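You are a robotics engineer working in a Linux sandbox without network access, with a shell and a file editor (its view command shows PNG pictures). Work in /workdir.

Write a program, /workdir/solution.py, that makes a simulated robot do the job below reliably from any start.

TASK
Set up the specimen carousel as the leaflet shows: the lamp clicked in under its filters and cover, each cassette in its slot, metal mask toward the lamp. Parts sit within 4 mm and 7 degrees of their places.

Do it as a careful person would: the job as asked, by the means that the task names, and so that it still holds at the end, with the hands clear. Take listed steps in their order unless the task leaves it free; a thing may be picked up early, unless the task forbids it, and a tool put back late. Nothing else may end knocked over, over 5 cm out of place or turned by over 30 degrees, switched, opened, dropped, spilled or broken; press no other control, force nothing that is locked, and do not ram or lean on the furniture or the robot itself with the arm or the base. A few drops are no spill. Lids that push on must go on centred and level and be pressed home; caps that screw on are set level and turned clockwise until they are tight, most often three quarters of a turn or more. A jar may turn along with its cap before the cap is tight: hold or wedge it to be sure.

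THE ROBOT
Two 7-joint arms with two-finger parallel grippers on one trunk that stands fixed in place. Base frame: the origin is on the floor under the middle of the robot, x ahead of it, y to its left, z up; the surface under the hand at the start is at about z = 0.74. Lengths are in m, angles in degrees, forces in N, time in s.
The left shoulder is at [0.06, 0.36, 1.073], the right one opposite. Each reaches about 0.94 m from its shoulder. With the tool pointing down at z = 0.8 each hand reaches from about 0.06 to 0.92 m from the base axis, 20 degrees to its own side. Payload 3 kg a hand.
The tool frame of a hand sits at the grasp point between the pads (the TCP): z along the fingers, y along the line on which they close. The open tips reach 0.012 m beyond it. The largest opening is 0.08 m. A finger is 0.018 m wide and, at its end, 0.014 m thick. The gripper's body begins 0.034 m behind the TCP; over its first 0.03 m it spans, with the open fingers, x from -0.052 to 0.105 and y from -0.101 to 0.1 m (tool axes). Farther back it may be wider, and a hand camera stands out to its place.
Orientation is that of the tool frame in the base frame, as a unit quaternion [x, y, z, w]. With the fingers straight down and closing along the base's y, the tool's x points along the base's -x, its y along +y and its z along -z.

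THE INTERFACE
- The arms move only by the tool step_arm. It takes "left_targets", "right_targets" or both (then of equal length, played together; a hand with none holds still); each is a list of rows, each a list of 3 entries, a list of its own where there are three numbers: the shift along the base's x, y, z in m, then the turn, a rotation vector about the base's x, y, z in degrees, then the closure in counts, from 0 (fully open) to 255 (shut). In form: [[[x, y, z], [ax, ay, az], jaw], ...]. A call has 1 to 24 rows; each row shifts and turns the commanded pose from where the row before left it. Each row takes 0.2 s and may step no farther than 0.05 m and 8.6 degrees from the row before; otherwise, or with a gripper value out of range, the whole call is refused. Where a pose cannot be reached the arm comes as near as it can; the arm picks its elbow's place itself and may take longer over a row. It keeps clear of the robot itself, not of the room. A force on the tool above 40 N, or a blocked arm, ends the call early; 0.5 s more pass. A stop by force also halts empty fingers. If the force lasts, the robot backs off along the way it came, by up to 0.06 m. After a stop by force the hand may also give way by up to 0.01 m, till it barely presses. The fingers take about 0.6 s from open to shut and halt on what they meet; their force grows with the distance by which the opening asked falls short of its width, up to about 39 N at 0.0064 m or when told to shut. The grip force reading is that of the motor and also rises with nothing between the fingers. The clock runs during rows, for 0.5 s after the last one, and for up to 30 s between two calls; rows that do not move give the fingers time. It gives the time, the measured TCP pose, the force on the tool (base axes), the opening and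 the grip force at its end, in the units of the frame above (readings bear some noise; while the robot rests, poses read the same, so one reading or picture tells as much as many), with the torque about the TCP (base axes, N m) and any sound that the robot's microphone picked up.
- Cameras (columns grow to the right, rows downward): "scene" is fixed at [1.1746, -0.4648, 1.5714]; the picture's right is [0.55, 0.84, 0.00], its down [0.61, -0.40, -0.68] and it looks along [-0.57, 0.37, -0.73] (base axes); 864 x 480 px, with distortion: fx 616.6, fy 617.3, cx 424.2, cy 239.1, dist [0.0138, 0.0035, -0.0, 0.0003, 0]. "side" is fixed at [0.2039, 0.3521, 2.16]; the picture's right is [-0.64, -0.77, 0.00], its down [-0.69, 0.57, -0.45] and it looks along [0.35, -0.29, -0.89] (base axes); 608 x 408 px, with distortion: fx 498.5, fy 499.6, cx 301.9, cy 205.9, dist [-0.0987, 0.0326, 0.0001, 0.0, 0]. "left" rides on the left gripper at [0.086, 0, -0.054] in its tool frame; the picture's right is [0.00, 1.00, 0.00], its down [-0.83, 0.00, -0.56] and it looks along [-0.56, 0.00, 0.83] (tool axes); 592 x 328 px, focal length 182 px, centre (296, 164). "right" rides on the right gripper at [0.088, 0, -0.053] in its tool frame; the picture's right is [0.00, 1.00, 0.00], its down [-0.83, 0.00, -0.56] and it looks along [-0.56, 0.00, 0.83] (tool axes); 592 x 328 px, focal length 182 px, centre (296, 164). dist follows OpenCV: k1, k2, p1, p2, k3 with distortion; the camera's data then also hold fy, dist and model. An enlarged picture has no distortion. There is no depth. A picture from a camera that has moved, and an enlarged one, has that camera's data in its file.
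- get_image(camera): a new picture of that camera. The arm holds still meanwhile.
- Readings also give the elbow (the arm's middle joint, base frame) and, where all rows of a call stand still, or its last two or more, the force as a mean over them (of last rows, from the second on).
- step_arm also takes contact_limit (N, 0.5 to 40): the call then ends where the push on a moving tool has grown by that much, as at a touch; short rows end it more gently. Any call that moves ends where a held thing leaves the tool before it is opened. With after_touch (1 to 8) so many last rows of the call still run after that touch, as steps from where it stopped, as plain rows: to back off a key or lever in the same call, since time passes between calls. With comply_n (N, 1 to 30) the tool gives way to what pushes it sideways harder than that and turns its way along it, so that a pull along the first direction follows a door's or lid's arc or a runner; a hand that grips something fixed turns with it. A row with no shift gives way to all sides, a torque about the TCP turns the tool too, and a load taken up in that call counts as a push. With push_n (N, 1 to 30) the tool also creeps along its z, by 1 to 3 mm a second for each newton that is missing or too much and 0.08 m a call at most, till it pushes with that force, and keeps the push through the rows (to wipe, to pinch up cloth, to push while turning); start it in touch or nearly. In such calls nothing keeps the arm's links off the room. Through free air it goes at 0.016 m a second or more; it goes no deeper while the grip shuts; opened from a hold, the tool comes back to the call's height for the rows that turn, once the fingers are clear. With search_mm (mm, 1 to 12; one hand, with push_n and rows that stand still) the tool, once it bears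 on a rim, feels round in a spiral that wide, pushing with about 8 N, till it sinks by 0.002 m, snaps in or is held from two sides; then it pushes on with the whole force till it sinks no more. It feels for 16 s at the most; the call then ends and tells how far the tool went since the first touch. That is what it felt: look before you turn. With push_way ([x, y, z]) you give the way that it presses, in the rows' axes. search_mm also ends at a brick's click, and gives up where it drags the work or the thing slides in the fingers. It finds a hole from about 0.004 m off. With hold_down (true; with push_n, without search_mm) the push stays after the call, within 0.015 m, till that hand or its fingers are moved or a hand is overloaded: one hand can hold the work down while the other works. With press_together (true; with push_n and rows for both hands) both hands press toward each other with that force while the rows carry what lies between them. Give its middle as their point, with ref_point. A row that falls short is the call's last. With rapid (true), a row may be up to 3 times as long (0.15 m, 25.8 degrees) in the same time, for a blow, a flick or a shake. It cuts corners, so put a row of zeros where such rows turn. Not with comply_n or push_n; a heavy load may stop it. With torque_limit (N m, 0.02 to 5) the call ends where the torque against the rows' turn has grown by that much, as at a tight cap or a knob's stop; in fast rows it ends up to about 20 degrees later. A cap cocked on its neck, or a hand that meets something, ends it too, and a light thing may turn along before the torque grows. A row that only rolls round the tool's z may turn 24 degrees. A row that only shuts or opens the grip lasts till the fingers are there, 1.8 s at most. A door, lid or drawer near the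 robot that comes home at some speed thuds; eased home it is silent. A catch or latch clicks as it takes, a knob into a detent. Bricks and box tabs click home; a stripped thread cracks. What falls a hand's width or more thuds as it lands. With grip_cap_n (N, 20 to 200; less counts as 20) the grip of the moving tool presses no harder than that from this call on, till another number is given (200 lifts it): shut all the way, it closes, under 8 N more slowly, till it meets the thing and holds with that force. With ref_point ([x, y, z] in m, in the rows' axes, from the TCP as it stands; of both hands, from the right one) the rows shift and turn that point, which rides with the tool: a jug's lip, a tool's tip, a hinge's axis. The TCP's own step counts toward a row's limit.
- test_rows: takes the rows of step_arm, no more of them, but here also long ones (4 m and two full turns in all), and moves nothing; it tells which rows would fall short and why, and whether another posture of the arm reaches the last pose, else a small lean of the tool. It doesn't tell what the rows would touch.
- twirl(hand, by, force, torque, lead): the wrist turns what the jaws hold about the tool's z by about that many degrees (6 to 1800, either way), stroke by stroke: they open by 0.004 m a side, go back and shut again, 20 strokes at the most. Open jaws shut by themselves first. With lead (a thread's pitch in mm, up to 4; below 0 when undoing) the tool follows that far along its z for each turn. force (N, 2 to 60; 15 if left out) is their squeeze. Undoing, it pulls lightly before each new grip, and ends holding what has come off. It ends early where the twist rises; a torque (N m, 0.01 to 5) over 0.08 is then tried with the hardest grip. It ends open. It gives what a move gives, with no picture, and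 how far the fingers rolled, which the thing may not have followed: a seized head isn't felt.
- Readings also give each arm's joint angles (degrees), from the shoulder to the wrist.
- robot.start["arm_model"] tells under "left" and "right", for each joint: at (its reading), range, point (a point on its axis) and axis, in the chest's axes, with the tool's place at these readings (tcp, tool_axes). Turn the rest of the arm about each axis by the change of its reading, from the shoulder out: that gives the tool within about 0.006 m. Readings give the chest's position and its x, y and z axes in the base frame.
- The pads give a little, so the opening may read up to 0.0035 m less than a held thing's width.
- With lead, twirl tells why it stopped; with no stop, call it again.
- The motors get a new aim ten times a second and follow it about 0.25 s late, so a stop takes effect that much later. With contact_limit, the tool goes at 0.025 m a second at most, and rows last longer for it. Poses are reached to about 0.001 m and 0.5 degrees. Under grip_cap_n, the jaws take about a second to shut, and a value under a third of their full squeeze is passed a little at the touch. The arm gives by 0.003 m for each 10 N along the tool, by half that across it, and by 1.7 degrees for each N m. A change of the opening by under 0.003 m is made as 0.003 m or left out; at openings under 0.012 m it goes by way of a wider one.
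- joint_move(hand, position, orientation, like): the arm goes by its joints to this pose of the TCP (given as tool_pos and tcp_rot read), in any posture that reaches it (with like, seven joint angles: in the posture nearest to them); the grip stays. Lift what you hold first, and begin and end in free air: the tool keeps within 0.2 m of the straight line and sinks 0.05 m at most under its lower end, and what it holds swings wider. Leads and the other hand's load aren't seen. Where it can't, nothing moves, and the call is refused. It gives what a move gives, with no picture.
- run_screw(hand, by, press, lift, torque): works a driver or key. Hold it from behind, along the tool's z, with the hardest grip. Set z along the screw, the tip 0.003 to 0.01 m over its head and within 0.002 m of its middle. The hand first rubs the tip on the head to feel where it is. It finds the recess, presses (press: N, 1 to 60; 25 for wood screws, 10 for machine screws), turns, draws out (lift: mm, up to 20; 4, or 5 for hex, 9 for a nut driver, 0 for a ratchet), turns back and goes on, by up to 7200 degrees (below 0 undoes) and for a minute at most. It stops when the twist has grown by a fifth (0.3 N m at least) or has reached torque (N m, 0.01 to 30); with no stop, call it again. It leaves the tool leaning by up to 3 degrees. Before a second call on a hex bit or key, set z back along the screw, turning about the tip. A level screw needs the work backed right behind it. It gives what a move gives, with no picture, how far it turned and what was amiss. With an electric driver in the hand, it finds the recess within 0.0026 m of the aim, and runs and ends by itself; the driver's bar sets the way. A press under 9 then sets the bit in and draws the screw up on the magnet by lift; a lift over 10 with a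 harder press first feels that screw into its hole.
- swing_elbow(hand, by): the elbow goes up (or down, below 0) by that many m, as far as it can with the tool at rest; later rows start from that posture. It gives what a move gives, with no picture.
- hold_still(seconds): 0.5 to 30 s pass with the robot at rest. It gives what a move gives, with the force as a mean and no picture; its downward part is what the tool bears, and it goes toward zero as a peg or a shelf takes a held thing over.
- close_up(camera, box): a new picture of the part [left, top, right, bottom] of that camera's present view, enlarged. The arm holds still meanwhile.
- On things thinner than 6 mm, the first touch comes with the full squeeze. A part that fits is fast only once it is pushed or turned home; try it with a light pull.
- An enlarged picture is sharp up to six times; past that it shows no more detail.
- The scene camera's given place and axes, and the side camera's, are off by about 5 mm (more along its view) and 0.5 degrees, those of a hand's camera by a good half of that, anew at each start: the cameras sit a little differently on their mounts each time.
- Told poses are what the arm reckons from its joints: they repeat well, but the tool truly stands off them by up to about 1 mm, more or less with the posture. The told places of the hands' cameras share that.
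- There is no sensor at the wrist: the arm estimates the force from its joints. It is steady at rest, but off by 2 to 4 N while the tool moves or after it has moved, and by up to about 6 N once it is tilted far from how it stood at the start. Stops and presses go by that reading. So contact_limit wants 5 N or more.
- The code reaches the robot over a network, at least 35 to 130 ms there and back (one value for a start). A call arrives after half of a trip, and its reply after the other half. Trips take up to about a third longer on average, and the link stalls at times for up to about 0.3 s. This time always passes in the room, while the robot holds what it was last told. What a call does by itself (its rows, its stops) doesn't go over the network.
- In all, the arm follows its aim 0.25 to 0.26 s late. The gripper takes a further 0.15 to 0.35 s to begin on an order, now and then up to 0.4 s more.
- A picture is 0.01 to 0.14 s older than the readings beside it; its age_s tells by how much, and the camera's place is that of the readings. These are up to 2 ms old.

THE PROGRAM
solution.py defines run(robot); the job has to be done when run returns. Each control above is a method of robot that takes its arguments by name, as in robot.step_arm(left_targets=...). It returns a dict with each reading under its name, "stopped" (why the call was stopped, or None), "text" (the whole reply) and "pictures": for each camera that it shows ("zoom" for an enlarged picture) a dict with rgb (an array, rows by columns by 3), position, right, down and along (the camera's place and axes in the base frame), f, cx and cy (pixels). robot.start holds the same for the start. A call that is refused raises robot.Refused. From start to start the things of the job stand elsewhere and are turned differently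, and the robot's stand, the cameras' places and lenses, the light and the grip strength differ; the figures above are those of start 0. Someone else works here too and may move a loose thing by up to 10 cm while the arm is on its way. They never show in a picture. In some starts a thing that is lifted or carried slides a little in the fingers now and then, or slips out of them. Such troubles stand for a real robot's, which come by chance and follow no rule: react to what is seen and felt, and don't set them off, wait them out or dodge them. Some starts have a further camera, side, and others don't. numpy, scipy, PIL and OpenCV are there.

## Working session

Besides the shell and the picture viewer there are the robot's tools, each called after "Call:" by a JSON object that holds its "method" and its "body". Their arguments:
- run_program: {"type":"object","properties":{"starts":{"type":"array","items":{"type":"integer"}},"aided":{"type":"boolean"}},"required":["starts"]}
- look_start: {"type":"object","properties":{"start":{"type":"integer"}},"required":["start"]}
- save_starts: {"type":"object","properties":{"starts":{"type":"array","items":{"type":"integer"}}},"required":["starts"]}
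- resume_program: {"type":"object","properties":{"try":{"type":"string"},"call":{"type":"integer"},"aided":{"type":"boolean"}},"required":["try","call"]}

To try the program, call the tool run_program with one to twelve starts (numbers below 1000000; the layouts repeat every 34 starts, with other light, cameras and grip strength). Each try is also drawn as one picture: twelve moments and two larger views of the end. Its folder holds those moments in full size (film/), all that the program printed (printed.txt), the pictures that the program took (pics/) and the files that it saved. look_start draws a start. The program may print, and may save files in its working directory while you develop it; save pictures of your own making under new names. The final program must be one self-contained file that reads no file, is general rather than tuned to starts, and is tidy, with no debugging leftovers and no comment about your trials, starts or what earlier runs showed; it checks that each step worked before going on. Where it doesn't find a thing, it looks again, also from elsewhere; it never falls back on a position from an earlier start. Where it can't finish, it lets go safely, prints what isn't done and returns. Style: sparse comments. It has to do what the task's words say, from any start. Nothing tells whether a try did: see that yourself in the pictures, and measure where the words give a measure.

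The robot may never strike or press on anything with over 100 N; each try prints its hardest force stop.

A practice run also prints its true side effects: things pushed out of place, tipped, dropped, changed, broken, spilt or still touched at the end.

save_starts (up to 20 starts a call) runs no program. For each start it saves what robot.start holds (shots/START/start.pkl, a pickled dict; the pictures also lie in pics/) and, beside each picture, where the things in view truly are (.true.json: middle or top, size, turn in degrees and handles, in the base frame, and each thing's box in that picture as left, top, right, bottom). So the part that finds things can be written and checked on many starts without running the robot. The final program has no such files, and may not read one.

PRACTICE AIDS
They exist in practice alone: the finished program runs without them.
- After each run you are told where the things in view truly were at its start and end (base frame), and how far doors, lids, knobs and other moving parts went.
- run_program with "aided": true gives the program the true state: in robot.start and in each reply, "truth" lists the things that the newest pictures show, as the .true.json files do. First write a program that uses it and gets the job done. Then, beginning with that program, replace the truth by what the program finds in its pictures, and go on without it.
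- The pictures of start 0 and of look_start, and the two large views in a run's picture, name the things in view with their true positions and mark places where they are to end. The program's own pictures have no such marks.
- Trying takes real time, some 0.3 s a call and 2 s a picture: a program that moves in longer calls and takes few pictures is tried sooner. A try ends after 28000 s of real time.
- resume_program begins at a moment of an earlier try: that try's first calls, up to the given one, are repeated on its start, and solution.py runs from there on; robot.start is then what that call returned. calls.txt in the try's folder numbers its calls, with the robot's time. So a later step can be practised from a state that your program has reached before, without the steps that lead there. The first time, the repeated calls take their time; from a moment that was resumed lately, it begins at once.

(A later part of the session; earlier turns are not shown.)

Call:
{"method": "run_program", "body": {"starts": [68,69,70,71,72,73,77,78,83,93,94,97]}}

```text
start 68: the program ran to its end; ended at 1016 s after 776 calls; force stops 0; side effects: none; picture: runs/034_start68/film.png
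truly, at the start (base frame, m): specimen carousel middle [0.655, -0.04, 0.769], turned -84.0 degrees; panel cassette middle [0.747, -0.379, 0.754], turned -174.0 degrees; swatch cassette middle [0.619, -0.453, 0.757], turned -167.0 degrees; swatch cassette middle [0.762, -0.315, 0.764], turned 106.0 degrees; swatch cassette middle [0.681, -0.243, 0.753], turned -16.0 degrees; swatch cassette middle [0.618, -0.185, 0.752], turned -104.0 degrees; swatch cassette middle [0.515, -0.226, 0.756], turned 171.0 degrees; swatch cassette middle [0.778, -0.238, 0.752], turned 167.0 degrees; swatch cassette middle [0.589, -0.292, 0.751], turned 13.0 degrees; swatch cassette middle [0.521, -0.454, 0.753], turned 15.0 degrees; narrow filter middle [0.661, 0.171, 0.792], turned -41.0 degrees; wide filter middle [0.405, 0.194, 0.796], turned -100.0 degrees; lamp cover middle [0.734, 0.17, 0.759], turned -1.0 degrees; xenon lamp middle [0.665, 0.255, 0.791], turned -90.0 degrees; parts tray middle [0.632, -0.32, 0.75], turned -90.0 degrees; teal t-shirt middle [0.678, -0.546, 0.77], its own corners (two of the hem, then the upper outer ends) [[0.69, -0.578, 0.749], [0.697, -0.552, 0.741], [0.765, -0.488, 0.741], [0.579, -0.573, 0.742]], the middle of its top edge [0.663, -0.502, 0.742], 22% lying open
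truly, at the end (base frame, m): specimen carousel middle [0.655, -0.039, 0.769], turned -84.0 degrees; panel cassette middle [0.59, -0.071, 0.83], turned 116.0 degrees; swatch cassette middle [0.626, -0.108, 0.83], turned 156.0 degrees; swatch cassette middle [0.678, -0.112, 0.83], turned -164.0 degrees; swatch cassette middle [0.719, -0.082, 0.83], turned -124.0 degrees; swatch cassette middle [0.732, -0.032, 0.83], turned -84.0 degrees; swatch cassette middle [0.71, 0.015, 0.83], turned -44.0 degrees; swatch cassette middle [0.663, 0.036, 0.83], turned -4.0 degrees; swatch cassette middle [0.612, 0.022, 0.83], turned 36.0 degrees; swatch cassette middle [0.583, -0.02, 0.83], turned 76.0 degrees; narrow filter middle [0.656, -0.039, 0.829], turned -61.0 degrees; wide filter middle [0.657, -0.039, 0.831], turned -116.0 degrees; lamp cover middle [0.657, -0.039, 0.893], turned -26.0 degrees; xenon lamp middle [0.657, -0.039, 0.83], turned -120.0 degrees
no hand gets at the lamp
The carousel is set up.

start 69: the program ran to its end; ended at 1048 s after 814 calls; force stops 0; side effects: none; picture: runs/034_start69/film.png
truly, at the start (base frame, m): specimen carousel middle [0.655, 0.031, 0.769], turned 9.0 degrees; panel cassette middle [0.709, 0.291, 0.751], turned 11.0 degrees; swatch cassette middle [0.592, 0.46, 0.763], turned -18.0 degrees; swatch cassette middle [0.724, 0.177, 0.754], turned 55.0 degrees; swatch cassette middle [0.513, 0.375, 0.751], turned 168.0 degrees; swatch cassette middle [0.598, 0.352, 0.758], turned -80.0 degrees; swatch cassette middle [0.778, 0.336, 0.754], turned -1.0 degrees; swatch cassette middle [0.623, 0.262, 0.751], turned 12.0 degrees; swatch cassette middle [0.72, 0.222, 0.801], turned 145.0 degrees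; swatch cassette middle [0.856, 0.373, 0.746], turned 24.0 degrees; narrow filter middle [0.675, -0.17, 0.792], turned -137.0 degrees; wide filter middle [0.74, -0.255, 0.801], turned 90.0 degrees; lamp cover middle [0.56, -0.267, 0.759], turned -84.0 degrees; xenon lamp middle [0.635, -0.255, 0.791], turned 90.0 degrees; leaflet middle [0.409, -0.255, 0.873], turned 90.0 degrees; teal t-shirt middle [0.621, 0.55, 0.768], its own corners (two of the hem, then the upper outer ends) [[0.609, 0.583, 0.748], [0.603, 0.557, 0.741], [0.536, 0.487, 0.741], [0.722, 0.574, 0.741]], the middle of its top edge [0.639, 0.505, 0.742], 22% lying open
truly, at the end (base frame, m): specimen carousel middle [0.655, 0.031, 0.769], turned 8.0 degrees; panel cassette middle [0.691, -0.034, 0.83], turned -151.0 degrees; swatch cassette middle [0.726, 0.005, 0.83], turned -111.0 degrees; swatch cassette middle [0.727, 0.056, 0.83], turned -71.0 degrees; swatch cassette middle [0.695, 0.096, 0.83], turned -31.0 degrees; swatch cassette middle [0.644, 0.107, 0.83], turned 8.0 degrees; swatch cassette middle [0.598, 0.082, 0.83], turned 48.0 degrees; swatch cassette middle [0.579, 0.034, 0.83], turned 89.0 degrees; swatch cassette middle [0.596, -0.015, 0.83], turned 128.0 degrees; swatch cassette middle [0.64, -0.042, 0.83], turned 168.0 degrees; narrow filter middle [0.656, 0.032, 0.829], turned -146.0 degrees; wide filter middle [0.656, 0.032, 0.831], turned 133.0 degrees; lamp cover middle [0.656, 0.032, 0.893], turned -20.0 degrees; xenon lamp middle [0.655, 0.032, 0.83], turned 140.0 degrees; leaflet middle [0.409, -0.255, 0.873], turned 90.0 degrees
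The carousel is set up.

start 70: the program ran to its end; ended at 1069 s after 816 calls; force stops 0; side effects: none; picture: runs/034_start70/film.png
truly, at the start (base frame, m): specimen carousel middle [0.68, -0.092, 0.769], turned -167.0 degrees; panel cassette middle [0.494, 0.223, 0.76], turned 94.0 degrees; swatch cassette middle [0.657, 0.164, 0.756], turned 144.0 degrees; swatch cassette middle [0.756, 0.139, 0.754], turned -131.0 degrees; swatch cassette middle [0.526, 0.276, 0.756], turned 159.0 degrees; swatch cassette middle [0.484, 0.031, 0.746], turned -101.0 degrees; swatch cassette middle [0.55, 0.092, 0.753], turned 156.0 degrees; swatch cassette middle [0.628, 0.214, 0.765], turned 34.0 degrees; swatch cassette middle [0.645, 0.047, 0.758], turned 16.0 degrees; swatch cassette middle [0.791, 0.251, 0.75], turned 55.0 degrees; narrow filter middle [0.66, -0.315, 0.792], turned 52.0 degrees; wide filter middle [0.693, -0.407, 0.801], turned 88.0 degrees; lamp cover middle [0.547, -0.307, 0.759], turned 78.0 degrees; xenon lamp middle [0.588, -0.403, 0.791], turned 88.0 degrees; parts tray middle [0.615, 0.16, 0.75], turned 78.0 degrees; teal t-shirt middle [0.571, 0.396, 0.771], its own corners (two of the hem, then the upper outer ends) [[0.56, 0.428, 0.749], [0.553, 0.402, 0.741], [0.486, 0.336, 0.741], [0.671, 0.423, 0.742]], the middle of its top edge [0.588, 0.352, 0.742], 22% lying open
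truly, at the end (base frame, m): specimen carousel middle [0.68, -0.092, 0.769], turned -167.0 degrees; panel cassette middle [0.638, -0.031, 0.83], turned 34.0 degrees; swatch cassette middle [0.607, -0.073, 0.83], turned 73.0 degrees; swatch cassette middle [0.61, -0.125, 0.83], turned 113.0 degrees; swatch cassette middle [0.645, -0.162, 0.83], turned 154.0 degrees; swatch cassette middle [0.698, -0.17, 0.83], turned -167.0 degrees; swatch cassette middle [0.741, -0.139, 0.83], turned -126.0 degrees; swatch cassette middle [0.755, -0.089, 0.83], turned -87.0 degrees; swatch cassette middle [0.735, -0.041, 0.83], turned -46.0 degrees; swatch cassette middle [0.688, -0.021, 0.83], turned -7.0 degrees; narrow filter middle [0.679, -0.094, 0.829], turned 61.0 degrees; wide filter middle [0.68, -0.095, 0.831], turned 104.0 degrees; lamp cover middle [0.68, -0.094, 0.893], turned 69.0 degrees; xenon lamp middle [0.68, -0.094, 0.83], turned 111.0 degrees; leaflet middle [0.364, -0.427, 0.873], turned 89.0 degrees
no hand gets at the lamp
the purple cassette slipped out of the left hand
The carousel is set up.

start 71: the program ran to its end; ended at 1175 s after 1005 calls; force stops 0; side effects: none; picture: runs/034_start71/film.png
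truly, at the start (base frame, m): specimen carousel middle [0.725, -0.055, 0.769], turned -90.0 degrees; panel cassette middle [0.763, -0.264, 0.761], turned 67.0 degrees; swatch cassette middle [0.781, -0.217, 0.753], turned -161.0 degrees; swatch cassette middle [0.65, -0.235, 0.801], turned -90.0 degrees; swatch cassette middle [0.727, -0.391, 0.765], turned -159.0 degrees; swatch cassette middle [0.876, -0.211, 0.752], turned -175.0 degrees; swatch cassette middle [0.739, -0.442, 0.757], turned -130.0 degrees; swatch cassette middle [0.685, -0.351, 0.755], turned -14.0 degrees; swatch cassette middle [0.842, -0.326, 0.76], turned 111.0 degrees; swatch cassette middle [0.589, -0.425, 0.752], turned 29.0 degrees; narrow filter middle [0.783, 0.078, 0.787], turned 13.0 degrees; wide filter middle [0.559, 0.226, 0.796], turned -100.0 degrees; lamp cover middle [0.776, 0.235, 0.759], turned -87.0 degrees; xenon lamp middle [0.742, 0.29, 0.791], turned -88.0 degrees; parts tray middle [0.714, 0.234, 0.749], turned -88.0 degrees; parts tray middle [0.735, -0.31, 0.75], turned -90.0 degrees
truly, at the end (base frame, m): specimen carousel middle [0.725, -0.055, 0.769], turned -90.0 degrees; panel cassette middle [0.656, -0.08, 0.83], turned 110.0 degrees; swatch cassette middle [0.688, -0.121, 0.83], turned 150.0 degrees; swatch cassette middle [0.739, -0.13, 0.83], turned -170.0 degrees; swatch cassette middle [0.784, -0.104, 0.83], turned -130.0 degrees; swatch cassette middle [0.802, -0.055, 0.83], turned -90.0 degrees; swatch cassette middle [0.784, -0.006, 0.83], turned -50.0 degrees; swatch cassette middle [0.74, 0.02, 0.83], turned -10.0 degrees; swatch cassette middle [0.688, 0.011, 0.83], turned 30.0 degrees; swatch cassette middle [0.653, -0.029, 0.83], turned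 70.0 degrees; narrow filter middle [0.726, -0.055, 0.829], turned -73.0 degrees; wide filter middle [0.726, -0.054, 0.831], turned -125.0 degrees; lamp cover middle [0.726, -0.054, 0.893], turned -99.0 degrees; xenon lamp middle [0.726, -0.055, 0.83], turned -83.0 degrees
the purple cassette slipped out of the left hand
the purple cassette isn't where it was
the teal cassette slipped out of the right hand
the pink cassette slipped out of the right hand
The carousel is set up.

start 72: the program ran to its end; ended at 974 s after 756 calls; force stops 0; side effects: none; picture: runs/034_start72/film.png
truly, at the start (base frame, m): specimen carousel middle [0.745, -0.023, 0.769], turned 88.0 degrees; panel cassette middle [0.697, 0.285, 0.753], turned -16.0 degrees; swatch cassette middle [0.58, 0.168, 0.76], turned -113.0 degrees; swatch cassette middle [0.715, 0.201, 0.765], turned 54.0 degrees; swatch cassette middle [0.561, 0.31, 0.765], turned -131.0 degrees; swatch cassette middle [0.598, 0.211, 0.761], turned 49.0 degrees; swatch cassette middle [0.706, 0.147, 0.753], turned 152.0 degrees; swatch cassette middle [0.526, 0.094, 0.754], turned -85.0 degrees; swatch cassette middle [0.513, 0.306, 0.751], turned 161.0 degrees; swatch cassette middle [0.737, 0.306, 0.765], turned -169.0 degrees; narrow filter middle [0.704, -0.429, 0.787], turned 94.0 degrees; wide filter middle [0.889, -0.288, 0.796], turned -165.0 degrees; lamp cover middle [0.572, -0.248, 0.759], turned 94.0 degrees; xenon lamp middle [0.635, -0.355, 0.791], turned 90.0 degrees; leaflet middle [0.408, -0.322, 0.873], turned 89.0 degrees; parts tray middle [0.665, 0.21, 0.75], turned 90.0 degrees
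truly, at the end (base frame, m): specimen carousel middle [0.745, -0.023, 0.769], turned 88.0 degrees; panel cassette middle [0.815, 0.001, 0.83], turned -72.0 degrees; swatch cassette middle [0.782, 0.042, 0.83], turned -32.0 degrees; swatch cassette middle [0.732, 0.052, 0.83], turned 9.0 degrees; swatch cassette middle [0.686, 0.027, 0.83], turned 49.0 degrees; swatch cassette middle [0.668, -0.02, 0.83], turned 88.0 degrees; swatch cassette middle [0.684, -0.07, 0.83], turned 128.0 degrees; swatch cassette middle [0.729, -0.097, 0.83], turned 168.0 degrees; swatch cassette middle [0.78, -0.089, 0.83], turned -152.0 degrees; swatch cassette middle [0.814, -0.051, 0.83], turned -112.0 degrees; narrow filter middle [0.744, -0.023, 0.829], turned 153.0 degrees; wide filter middle [0.743, -0.022, 0.831], turned -150.0 degrees; lamp cover middle [0.744, -0.022, 0.893], turned 69.0 degrees; xenon lamp middle [0.743, -0.023, 0.83], turned 101.0 degrees; leaflet middle [0.408, -0.322, 0.873], turned 89.0 degrees
The carousel is set up.

start 73: the program ran to its end; ended at 850 s after 688 calls; force stops 0; side effects: none; picture: runs/034_start73/film.png
truly, at the start (base frame, m): specimen carousel middle [0.701, 0.015, 0.769], turned -169.0 degrees; panel cassette middle [0.687, -0.336, 0.801], turned -90.0 degrees; swatch cassette middle [0.64, -0.172, 0.754], turned 11.0 degrees; swatch cassette middle [0.6, -0.185, 0.801], turned -90.0 degrees; swatch cassette middle [0.54, -0.293, 0.754], turned 63.0 degrees; swatch cassette middle [0.649, -0.291, 0.785], turned 51.0 degrees; swatch cassette middle [0.762, -0.218, 0.801], turned 126.0 degrees; swatch cassette middle [0.711, -0.297, 0.751], turned 179.0 degrees; swatch cassette middle [0.749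, -0.266, 0.763], turned -137.0 degrees; swatch cassette middle [0.6, -0.335, 0.801], turned -90.0 degrees; narrow filter middle [0.668, 0.229, 0.792], turned 14.0 degrees; wide filter middle [0.61, 0.305, 0.801], turned -90.0 degrees; lamp cover middle [0.642, 0.383, 0.755], turned 62.0 degrees; xenon lamp middle [0.715, 0.305, 0.791], turned -90.0 degrees; parts tray middle [0.685, -0.26, 0.75], turned -90.0 degrees; parts tray middle [0.685, 0.25, 0.749], turned -90.0 degrees
truly, at the end (base frame, m): specimen carousel middle [0.701, 0.015, 0.769], turned -169.0 degrees; panel cassette middle [0.662, 0.079, 0.83], turned 31.0 degrees; swatch cassette middle [0.63, 0.039, 0.83], turned 71.0 degrees; swatch cassette middle [0.63, -0.013, 0.83], turned 110.0 degrees; swatch cassette middle [0.664, -0.052, 0.83], turned 151.0 degrees; swatch cassette middle [0.715, -0.06, 0.83], turned -169.0 degrees; swatch cassette middle [0.76, -0.034, 0.83], turned -129.0 degrees; swatch cassette middle [0.777, 0.015, 0.83], turned -89.0 degrees; swatch cassette middle [0.759, 0.063, 0.83], turned -49.0 degrees; swatch cassette middle [0.714, 0.089, 0.83], turned -9.0 degrees; narrow filter middle [0.701, 0.015, 0.829], turned -20.0 degrees; wide filter middle [0.7, 0.014, 0.831], turned -112.0 degrees; lamp cover middle [0.7, 0.014, 0.893], turned -10.0 degrees; xenon lamp middle [0.701, 0.014, 0.83], turned -123.0 degrees
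The carousel is set up.

start 77: the program ran to its end; ended at 1049 s after 906 calls; force stops 0; side effects: none; picture: runs/034_start77/film.png
truly, at the start (base frame, m): specimen carousel middle [0.673, -0.034, 0.769], turned -94.0 degrees; panel cassette middle [0.605, -0.176, 0.752], turned -106.0 degrees; swatch cassette middle [0.688, -0.207, 0.755], turned 146.0 degrees; swatch cassette middle [0.657, -0.237, 0.763], turned 84.0 degrees; swatch cassette middle [0.49, -0.343, 0.753], turned -104.0 degrees; swatch cassette middle [0.742, -0.242, 0.801], turned 149.0 degrees; swatch cassette middle [0.672, -0.334, 0.751], turned -12.0 degrees; swatch cassette middle [0.675, -0.453, 0.759], turned 34.0 degrees; swatch cassette middle [0.778, -0.411, 0.753], turned 27.0 degrees; swatch cassette middle [0.388, -0.393, 0.746], turned 4.0 degrees; narrow filter middle [0.727, 0.229, 0.792], turned 90.0 degrees; wide filter middle [0.566, 0.192, 0.801], turned -112.0 degrees; lamp cover middle [0.731, 0.124, 0.759], turned 51.0 degrees; xenon lamp middle [0.665, 0.256, 0.791], turned -93.0 degrees; parts tray middle [0.635, -0.31, 0.75], turned -90.0 degrees; teal t-shirt middle [0.68, -0.548, 0.769], its own corners (two of the hem, then the upper outer ends) [[0.69, -0.58, 0.748], [0.697, -0.555, 0.741], [0.766, -0.487, 0.741], [0.579, -0.573, 0.741]], the middle of its top edge [0.662, -0.504, 0.742], 22% lying open
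truly, at the end (base frame, m): specimen carousel middle [0.673, -0.034, 0.769], turned -94.0 degrees; panel cassette middle [0.604, -0.054, 0.83], turned 106.0 degrees; swatch cassette middle [0.632, -0.098, 0.83], turned 146.0 degrees; swatch cassette middle [0.682, -0.11, 0.83], turned -173.0 degrees; swatch cassette middle [0.731, -0.088, 0.83], turned -134.0 degrees; swatch cassette middle [0.75, -0.039, 0.83], turned -94.0 degrees; swatch cassette middle [0.736, 0.011, 0.83], turned -54.0 degrees; swatch cassette middle [0.692, 0.04, 0.83], turned -14.0 degrees; swatch cassette middle [0.641, 0.034, 0.83], turned 26.0 degrees; swatch cassette middle [0.605, -0.004, 0.83], turned 66.0 degrees; narrow filter middle [0.674, -0.034, 0.829], turned 63.0 degrees; wide filter middle [0.673, -0.034, 0.831], turned -163.0 degrees; lamp cover middle [0.673, -0.034, 0.893], turned 39.0 degrees; xenon lamp middle [0.674, -0.034, 0.83], turned -142.0 degrees
the yellow cassette slipped out of the right hand
the blue cassette slipped out of the right hand
The carousel is set up.

start 78: the program ran to its end; ended at 1045 s after 842 calls; force stops 0; side effects: none; picture: runs/034_start78/film.png
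truly, at the start (base frame, m): specimen carousel middle [0.725, -0.005, 0.769], turned -90.0 degrees; panel cassette middle [0.766, -0.279, 0.76], turned 6.0 degrees; swatch cassette middle [0.673, -0.218, 0.758], turned 109.0 degrees; swatch cassette middle [0.758, -0.154, 0.755], turned 54.0 degrees; swatch cassette middle [0.82, -0.338, 0.802], turned -90.0 degrees; swatch cassette middle [0.593, -0.172, 0.754], turned -47.0 degrees; swatch cassette middle [0.849, -0.235, 0.754], turned -176.0 degrees; swatch cassette middle [0.878, -0.345, 0.753], turned 155.0 degrees; swatch cassette middle [0.8, -0.299, 0.759], turned 89.0 degrees; swatch cassette middle [0.593, -0.313, 0.754], turned -41.0 degrees; narrow filter middle [0.638, 0.124, 0.787], turned 108.0 degrees; wide filter middle [0.66, 0.305, 0.801], turned -90.0 degrees; lamp cover middle [0.739, 0.233, 0.759], turned 26.0 degrees; xenon lamp middle [0.765, 0.305, 0.791], turned -90.0 degrees; parts tray middle [0.735, 0.25, 0.749], turned -90.0 degrees; parts tray middle [0.735, -0.26, 0.75], turned -90.0 degrees
truly, at the end (base frame, m): specimen carousel middle [0.725, -0.005, 0.769], turned -90.0 degrees; panel cassette middle [0.657, -0.03, 0.83], turned 110.0 degrees; swatch cassette middle [0.688, -0.07, 0.83], turned 150.0 degrees; swatch cassette middle [0.739, -0.08, 0.83], turned -170.0 degrees; swatch cassette middle [0.784, -0.053, 0.83], turned -130.0 degrees; swatch cassette middle [0.802, -0.005, 0.83], turned -90.0 degrees; swatch cassette middle [0.784, 0.044, 0.83], turned -50.0 degrees; swatch cassette middle [0.739, 0.069, 0.83], turned -10.0 degrees; swatch cassette middle [0.688, 0.061, 0.83], turned 30.0 degrees; swatch cassette middle [0.655, 0.021, 0.83], turned 70.0 degrees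; narrow filter middle [0.726, -0.005, 0.829], turned 102.0 degrees; wide filter middle [0.726, -0.006, 0.831], turned -116.0 degrees; lamp cover middle [0.726, -0.006, 0.893], turned 11.0 degrees; xenon lamp middle [0.726, -0.005, 0.83], turned -105.0 degrees
the pink cassette slipped out of the left hand
the blue cassette isn't where it was
The carousel is set up.

start 83: the program ran to its end; ended at 1020 s after 834 calls; force stops 0; side effects: none; picture: runs/034_start83/film.png
truly, at the start (base frame, m): specimen carousel middle [0.628, 0.001, 0.769], turned -106.0 degrees; panel cassette middle [0.621, -0.4, 0.754], turned 40.0 degrees; swatch cassette middle [0.577, -0.205, 0.763], turned -104.0 degrees; swatch cassette middle [0.693, -0.37, 0.76], turned -4.0 degrees; swatch cassette middle [0.646, -0.398, 0.762], turned -40.0 degrees; swatch cassette middle [0.528, -0.245, 0.8], turned -80.0 degrees; swatch cassette middle [0.552, -0.26, 0.801], turned -90.0 degrees; swatch cassette middle [0.579, -0.254, 0.751], turned 173.0 degrees; swatch cassette middle [0.658, -0.179, 0.765], turned -92.0 degrees; swatch cassette middle [0.438, -0.366, 0.746], turned 179.0 degrees; narrow filter middle [0.711, 0.206, 0.792], turned -84.0 degrees; wide filter middle [0.465, 0.272, 0.796], turned 86.0 degrees; lamp cover middle [0.637, 0.21, 0.759], turned -37.0 degrees; xenon lamp middle [0.665, 0.305, 0.791], turned -90.0 degrees; parts tray middle [0.635, 0.25, 0.749], turned -90.0 degrees; parts tray middle [0.635, -0.26, 0.75], turned -90.0 degrees
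truly, at the end (base frame, m): specimen carousel middle [0.628, 0.001, 0.769], turned -106.0 degrees; panel cassette middle [0.554, -0.004, 0.83], turned 93.0 degrees; swatch cassette middle [0.576, -0.051, 0.83], turned 134.0 degrees; swatch cassette middle [0.621, -0.075, 0.83], turned 173.0 degrees; swatch cassette middle [0.671, -0.062, 0.83], turned -147.0 degrees; swatch cassette middle [0.702, -0.021, 0.83], turned -106.0 degrees; swatch cassette middle [0.698, 0.031, 0.83], turned -66.0 degrees; swatch cassette middle [0.663, 0.068, 0.83], turned -26.0 degrees; swatch cassette middle [0.611, 0.074, 0.83], turned 14.0 degrees; swatch cassette middle [0.566, 0.047, 0.83], turned 54.0 degrees; narrow filter middle [0.63, 0.001, 0.829], turned -86.0 degrees; wide filter middle [0.629, 0.001, 0.831], turned 23.0 degrees; lamp cover middle [0.629, 0.001, 0.893], turned -63.0 degrees; xenon lamp middle [0.629, 0.001, 0.83], turned -137.0 degrees
The carousel is set up.

start 93: the program ran to its end; ended at 1467 s after 1186 calls; force stops 1, the hardest at 46 N; side effects: none; picture: runs/034_start93/film.png
truly, at the start (base frame, m): specimen carousel middle [0.609, 0.12, 0.769], turned -85.0 degrees; panel cassette middle [0.647, -0.148, 0.766], turned -54.0 degrees; swatch cassette middle [0.612, -0.124, 0.758], turned -70.0 degrees; swatch cassette middle [0.719, -0.124, 0.759], turned 96.0 degrees; swatch cassette middle [0.805, -0.092, 0.751], turned 77.0 degrees; swatch cassette middle [0.578, -0.218, 0.751], turned 178.0 degrees; swatch cassette middle [0.78, -0.034, 0.752], turned 90.0 degrees; swatch cassette middle [0.499, -0.149, 0.755], turned 132.0 degrees; swatch cassette middle [0.674, -0.201, 0.801], turned -34.0 degrees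; swatch cassette middle [0.486, -0.248, 0.753], turned -98.0 degrees; narrow filter middle [0.752, 0.277, 0.792], turned -86.0 degrees; wide filter middle [0.578, 0.351, 0.801], turned -58.0 degrees; lamp cover middle [0.731, 0.37, 0.759], turned -113.0 degrees; xenon lamp middle [0.673, 0.407, 0.791], turned -90.0 degrees; parts tray middle [0.642, 0.352, 0.749], turned -90.0 degrees; parts tray middle [0.635, -0.16, 0.75], turned -90.0 degrees
truly, at the end (base frame, m): specimen carousel middle [0.609, 0.12, 0.769], turned -85.0 degrees; panel cassette middle [0.542, 0.087, 0.83], turned 116.0 degrees; swatch cassette middle [0.579, 0.051, 0.83], turned 155.0 degrees; swatch cassette middle [0.631, 0.047, 0.83], turned -165.0 degrees; swatch cassette middle [0.673, 0.077, 0.83], turned -124.0 degrees; swatch cassette middle [0.689, 0.128, 0.83], turned -84.0 degrees; swatch cassette middle [0.664, 0.174, 0.83], turned -45.0 degrees; swatch cassette middle [0.617, 0.195, 0.83], turned -5.0 degrees; swatch cassette middle [0.567, 0.182, 0.83], turned 35.0 degrees; swatch cassette middle [0.538, 0.139, 0.83], turned 75.0 degrees; narrow filter middle [0.611, 0.12, 0.829], turned -112.0 degrees; wide filter middle [0.611, 0.119, 0.831], turned -73.0 degrees; lamp cover middle [0.611, 0.12, 0.893], turned -140.0 degrees; xenon lamp middle [0.611, 0.12, 0.83], turned -97.0 degrees
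 at 46 N (the readings are from after the stop); the commanded pose is now the measured one
the orange cassette has shifted in the hand
the orange cassette can't be made out in the right hand
the orange cassette can't be made out in the right hand
the orange cassette can't be made out in the right hand
the orange cassette can't be made out in the right hand
the orange cassette can't be made out in the right hand
the orange cassette can't be made out in the right hand
the orange cassette can't be made out in the right hand
the orange cassette can't be made out in the right hand
the orange cassette can't be made out in the right hand
the orange cassette can't be made out in the right hand
the orange cassette can't be made out in the right hand
the orange cassette can't be made out in the right hand
the orange cassette can't be made out in the right hand
the orange cassette can't be made out in the right hand
the orange cassette can't be made out in the right hand
the orange cassette can't be made out in the right hand
the orange cassette can't be made out in the right hand
the orange cassette can't be made out in the right hand
the orange cassette can't be made out in the right hand
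the orange cassette can't be made out in the right hand
the orange cassette can't be made out in the right hand
the orange cassette can't be made out in the right hand
the orange cassette can't be made out in the right hand
the orange cassette can't be made out in the right hand
the orange cassette can't be made out in the right hand
the orange cassette can't be made out in the right hand
the orange cassette can't be made out in the right hand
the orange cassette can't be made out in the right hand
the orange cassette can't be made out in the right hand
the orange cassette can't be made out in the right hand
the orange cassette can't be made out in the right hand
the orange cassette can't be made out in the right hand
the orange cassette can't be made out in the right hand
the orange cassette can't be made out in the right hand
the orange cassette can't be made out in the right hand
the orange cassette can't be made out in the right hand
the orange cassette can't be made out in the right hand
the orange cassette can't be made out in the right hand
the orange cassette can't be made out in the right hand
the orange cassette can't be made out in the right hand
the orange cassette slipped out of the right hand
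the orange cassette slipped out of the right hand
The carousel is set up.

start 94: the program ran to its end; ended at 1068 s after 869 calls; force stops 0; side effects: none; picture: runs/034_start94/film.png
truly, at the start (base frame, m): specimen carousel middle [0.596, 0.155, 0.769], turned 75.0 degrees; panel cassette middle [0.781, -0.18, 0.753], turned -48.0 degrees; swatch cassette middle [0.594, -0.037, 0.753], turned 28.0 degrees; swatch cassette middle [0.582, -0.233, 0.756], turned -142.0 degrees; swatch cassette middle [0.704, -0.241, 0.757], turned 17.0 degrees; swatch cassette middle [0.626, -0.025, 0.765], turned 3.0 degrees; swatch cassette middle [0.639, -0.212, 0.764], turned 81.0 degrees; swatch cassette middle [0.677, -0.024, 0.752], turned -173.0 degrees; swatch cassette middle [0.712, -0.027, 0.765], turned 0.0 degrees; swatch cassette middle [0.486, -0.216, 0.752], turned 35.0 degrees; narrow filter middle [0.751, 0.273, 0.787], turned 145.0 degrees; wide filter middle [0.44, 0.422, 0.796], turned -125.0 degrees; lamp cover middle [0.707, 0.533, 0.755], turned -178.0 degrees; xenon lamp middle [0.665, 0.455, 0.791], turned -90.0 degrees; parts tray middle [0.635, -0.11, 0.75], turned -90.0 degrees; teal t-shirt middle [0.679, -0.348, 0.769], its own corners (two of the hem, then the upper outer ends) [[0.69, -0.379, 0.748], [0.696, -0.353, 0.741], [0.765, -0.288, 0.741], [0.579, -0.373, 0.742]], the middle of its top edge [0.663, -0.303, 0.742], 22% lying open
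truly, at the end (base frame, m): specimen carousel middle [0.596, 0.155, 0.769], turned 75.0 degrees; panel cassette middle [0.671, 0.162, 0.83], turned -85.0 degrees; swatch cassette middle [0.648, 0.208, 0.83], turned -45.0 degrees; swatch cassette middle [0.601, 0.23, 0.83], turned -5.0 degrees; swatch cassette middle [0.552, 0.217, 0.83], turned 35.0 degrees; swatch cassette middle [0.522, 0.174, 0.83], turned 75.0 degrees; swatch cassette middle [0.527, 0.123, 0.83], turned 115.0 degrees; swatch cassette middle [0.563, 0.086, 0.83], turned 155.0 degrees; swatch cassette middle [0.615, 0.081, 0.83], turned -165.0 degrees; swatch cassette middle [0.657, 0.111, 0.83], turned -125.0 degrees; narrow filter middle [0.595, 0.156, 0.829], turned 152.0 degrees; wide filter middle [0.595, 0.155, 0.831], turned 173.0 degrees; lamp cover middle [0.595, 0.155, 0.893], turned 117.0 degrees; xenon lamp middle [0.595, 0.155, 0.83], turned -94.0 degrees
the purple cassette slipped out of the left hand
the black cassette slipped out of the right hand
the black cassette has shifted
the yellow cassette slipped out of the right hand
the yellow cassette slipped out of the right hand
The carousel is set up.

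start 97: the program ran to its end; ended at 1097 s after 883 calls; force stops 0; side effects: none; picture: runs/034_start97/film.png
truly, at the start (base frame, m): specimen carousel middle [0.675, 0.045, 0.769], turned -90.0 degrees; panel cassette middle [0.54, -0.091, 0.752], turned -164.0 degrees; swatch cassette middle [0.704, -0.155, 0.759], turned 173.0 degrees; swatch cassette middle [0.803, -0.141, 0.755], turned -11.0 degrees; swatch cassette middle [0.728, -0.217, 0.751], turned -32.0 degrees; swatch cassette middle [0.622, -0.184, 0.761], turned 156.0 degrees; swatch cassette middle [0.71, -0.342, 0.755], turned 160.0 degrees; swatch cassette middle [0.652, -0.229, 0.751], turned 11.0 degrees; swatch cassette middle [0.629, -0.119, 0.761], turned 171.0 degrees; swatch cassette middle [0.546, -0.266, 0.755], turned -72.0 degrees; narrow filter middle [0.668, 0.169, 0.787], turned -174.0 degrees; wide filter middle [0.48, 0.287, 0.796], turned -57.0 degrees; lamp cover middle [0.705, 0.257, 0.759], turned 145.0 degrees; xenon lamp middle [0.715, 0.355, 0.791], turned -90.0 degrees; parts tray middle [0.685, 0.3, 0.749], turned -90.0 degrees; parts tray middle [0.685, -0.21, 0.75], turned -90.0 degrees
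truly, at the end (base frame, m): specimen carousel middle [0.675, 0.045, 0.769], turned -90.0 degrees; panel cassette middle [0.605, 0.019, 0.83], turned 110.0 degrees; swatch cassette middle [0.638, -0.021, 0.83], turned 150.0 degrees; swatch cassette middle [0.689, -0.03, 0.83], turned -170.0 degrees; swatch cassette middle [0.734, -0.003, 0.83], turned -130.0 degrees; swatch cassette middle [0.752, 0.045, 0.83], turned -90.0 degrees; swatch cassette middle [0.734, 0.094, 0.83], turned -50.0 degrees; swatch cassette middle [0.689, 0.119, 0.83], turned -10.0 degrees; swatch cassette middle [0.639, 0.111, 0.83], turned 30.0 degrees; swatch cassette middle [0.603, 0.072, 0.83], turned 70.0 degrees; narrow filter middle [0.676, 0.045, 0.829], turned 163.0 degrees; wide filter middle [0.676, 0.045, 0.831], turned -128.0 degrees; lamp cover middle [0.676, 0.045, 0.893], turned 115.0 degrees; xenon lamp middle [0.676, 0.045, 0.83], turned -99.0 degrees
the pink cassette slipped out of the right hand
The carousel is set up.
```

```bash
cd /workdir && ls && wc -l solution.py src/*.py
```

```text
__pycache__
attic
build.py
collect.py
crop.py
data
dev.py
ds.py
e1.py
ed.py
kin0.py
lib.py
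m1.py
m2.py
m3.py
m4.py
meas.py
mk.sh
mock.py
mont.py
pics
rec.py
runs
shots
solution.py
src
st.py
start0
t1.py
t_a.py
t_ax.py
t_blue.py
t_dbg.py
t_dims.py
t_hand.py
t_insp.py
t_kin.py
t_leaf.py
t_lean.py
t_load.py
t_near.py
t_nudge.py
t_order.py
t_ov.py
t_rack.py
t_ring.py
t_s.py
t_show.py
t_stand.py
t_stat.py
t_strip.py
t_strip2.py
t_top.py
t_vis.py
top.py
ts.sh
tv.sh
v
xc.py
xp.py
xp2.py
xp3.py
xs.py
  2327 solution.py
   155 src/a_geometry.py
   266 src/b_arm.py
   348 src/c_shapes.py
   125 src/d_camera.py
   303 src/e_vision.py
   263 src/f_plan.py
   855 src/g_job.py
  4642 total
```

```bash
cd /workdir && ls runs | tail -15 && cat runs/034_start93/printed.txt | uniq -c | head -80 && ls runs/034_start93
```

```text
034_start69
034_start70
034_start71
034_start72
034_start73
034_start77
034_start78
034_start83
034_start93
034_start94
034_start97
D0_start0
D1_start1
D2_start2
D9_start9
      1 the narrow filter slipped out of the left hand
      1 the black cassette slipped out of the left hand
      1 the right arm fell short: stopped (right hand): the force on the tool passed its limit at 46 N (the readings are from after the stop); the commanded pose is now the measured one
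      1 the orange cassette has shifted in the hand
     40 the orange cassette can't be made out in the right hand
      2 the orange cassette slipped out of the right hand
      1 The carousel is set up.
calls.txt
film
film.png
pics
printed.txt
solution.py
```

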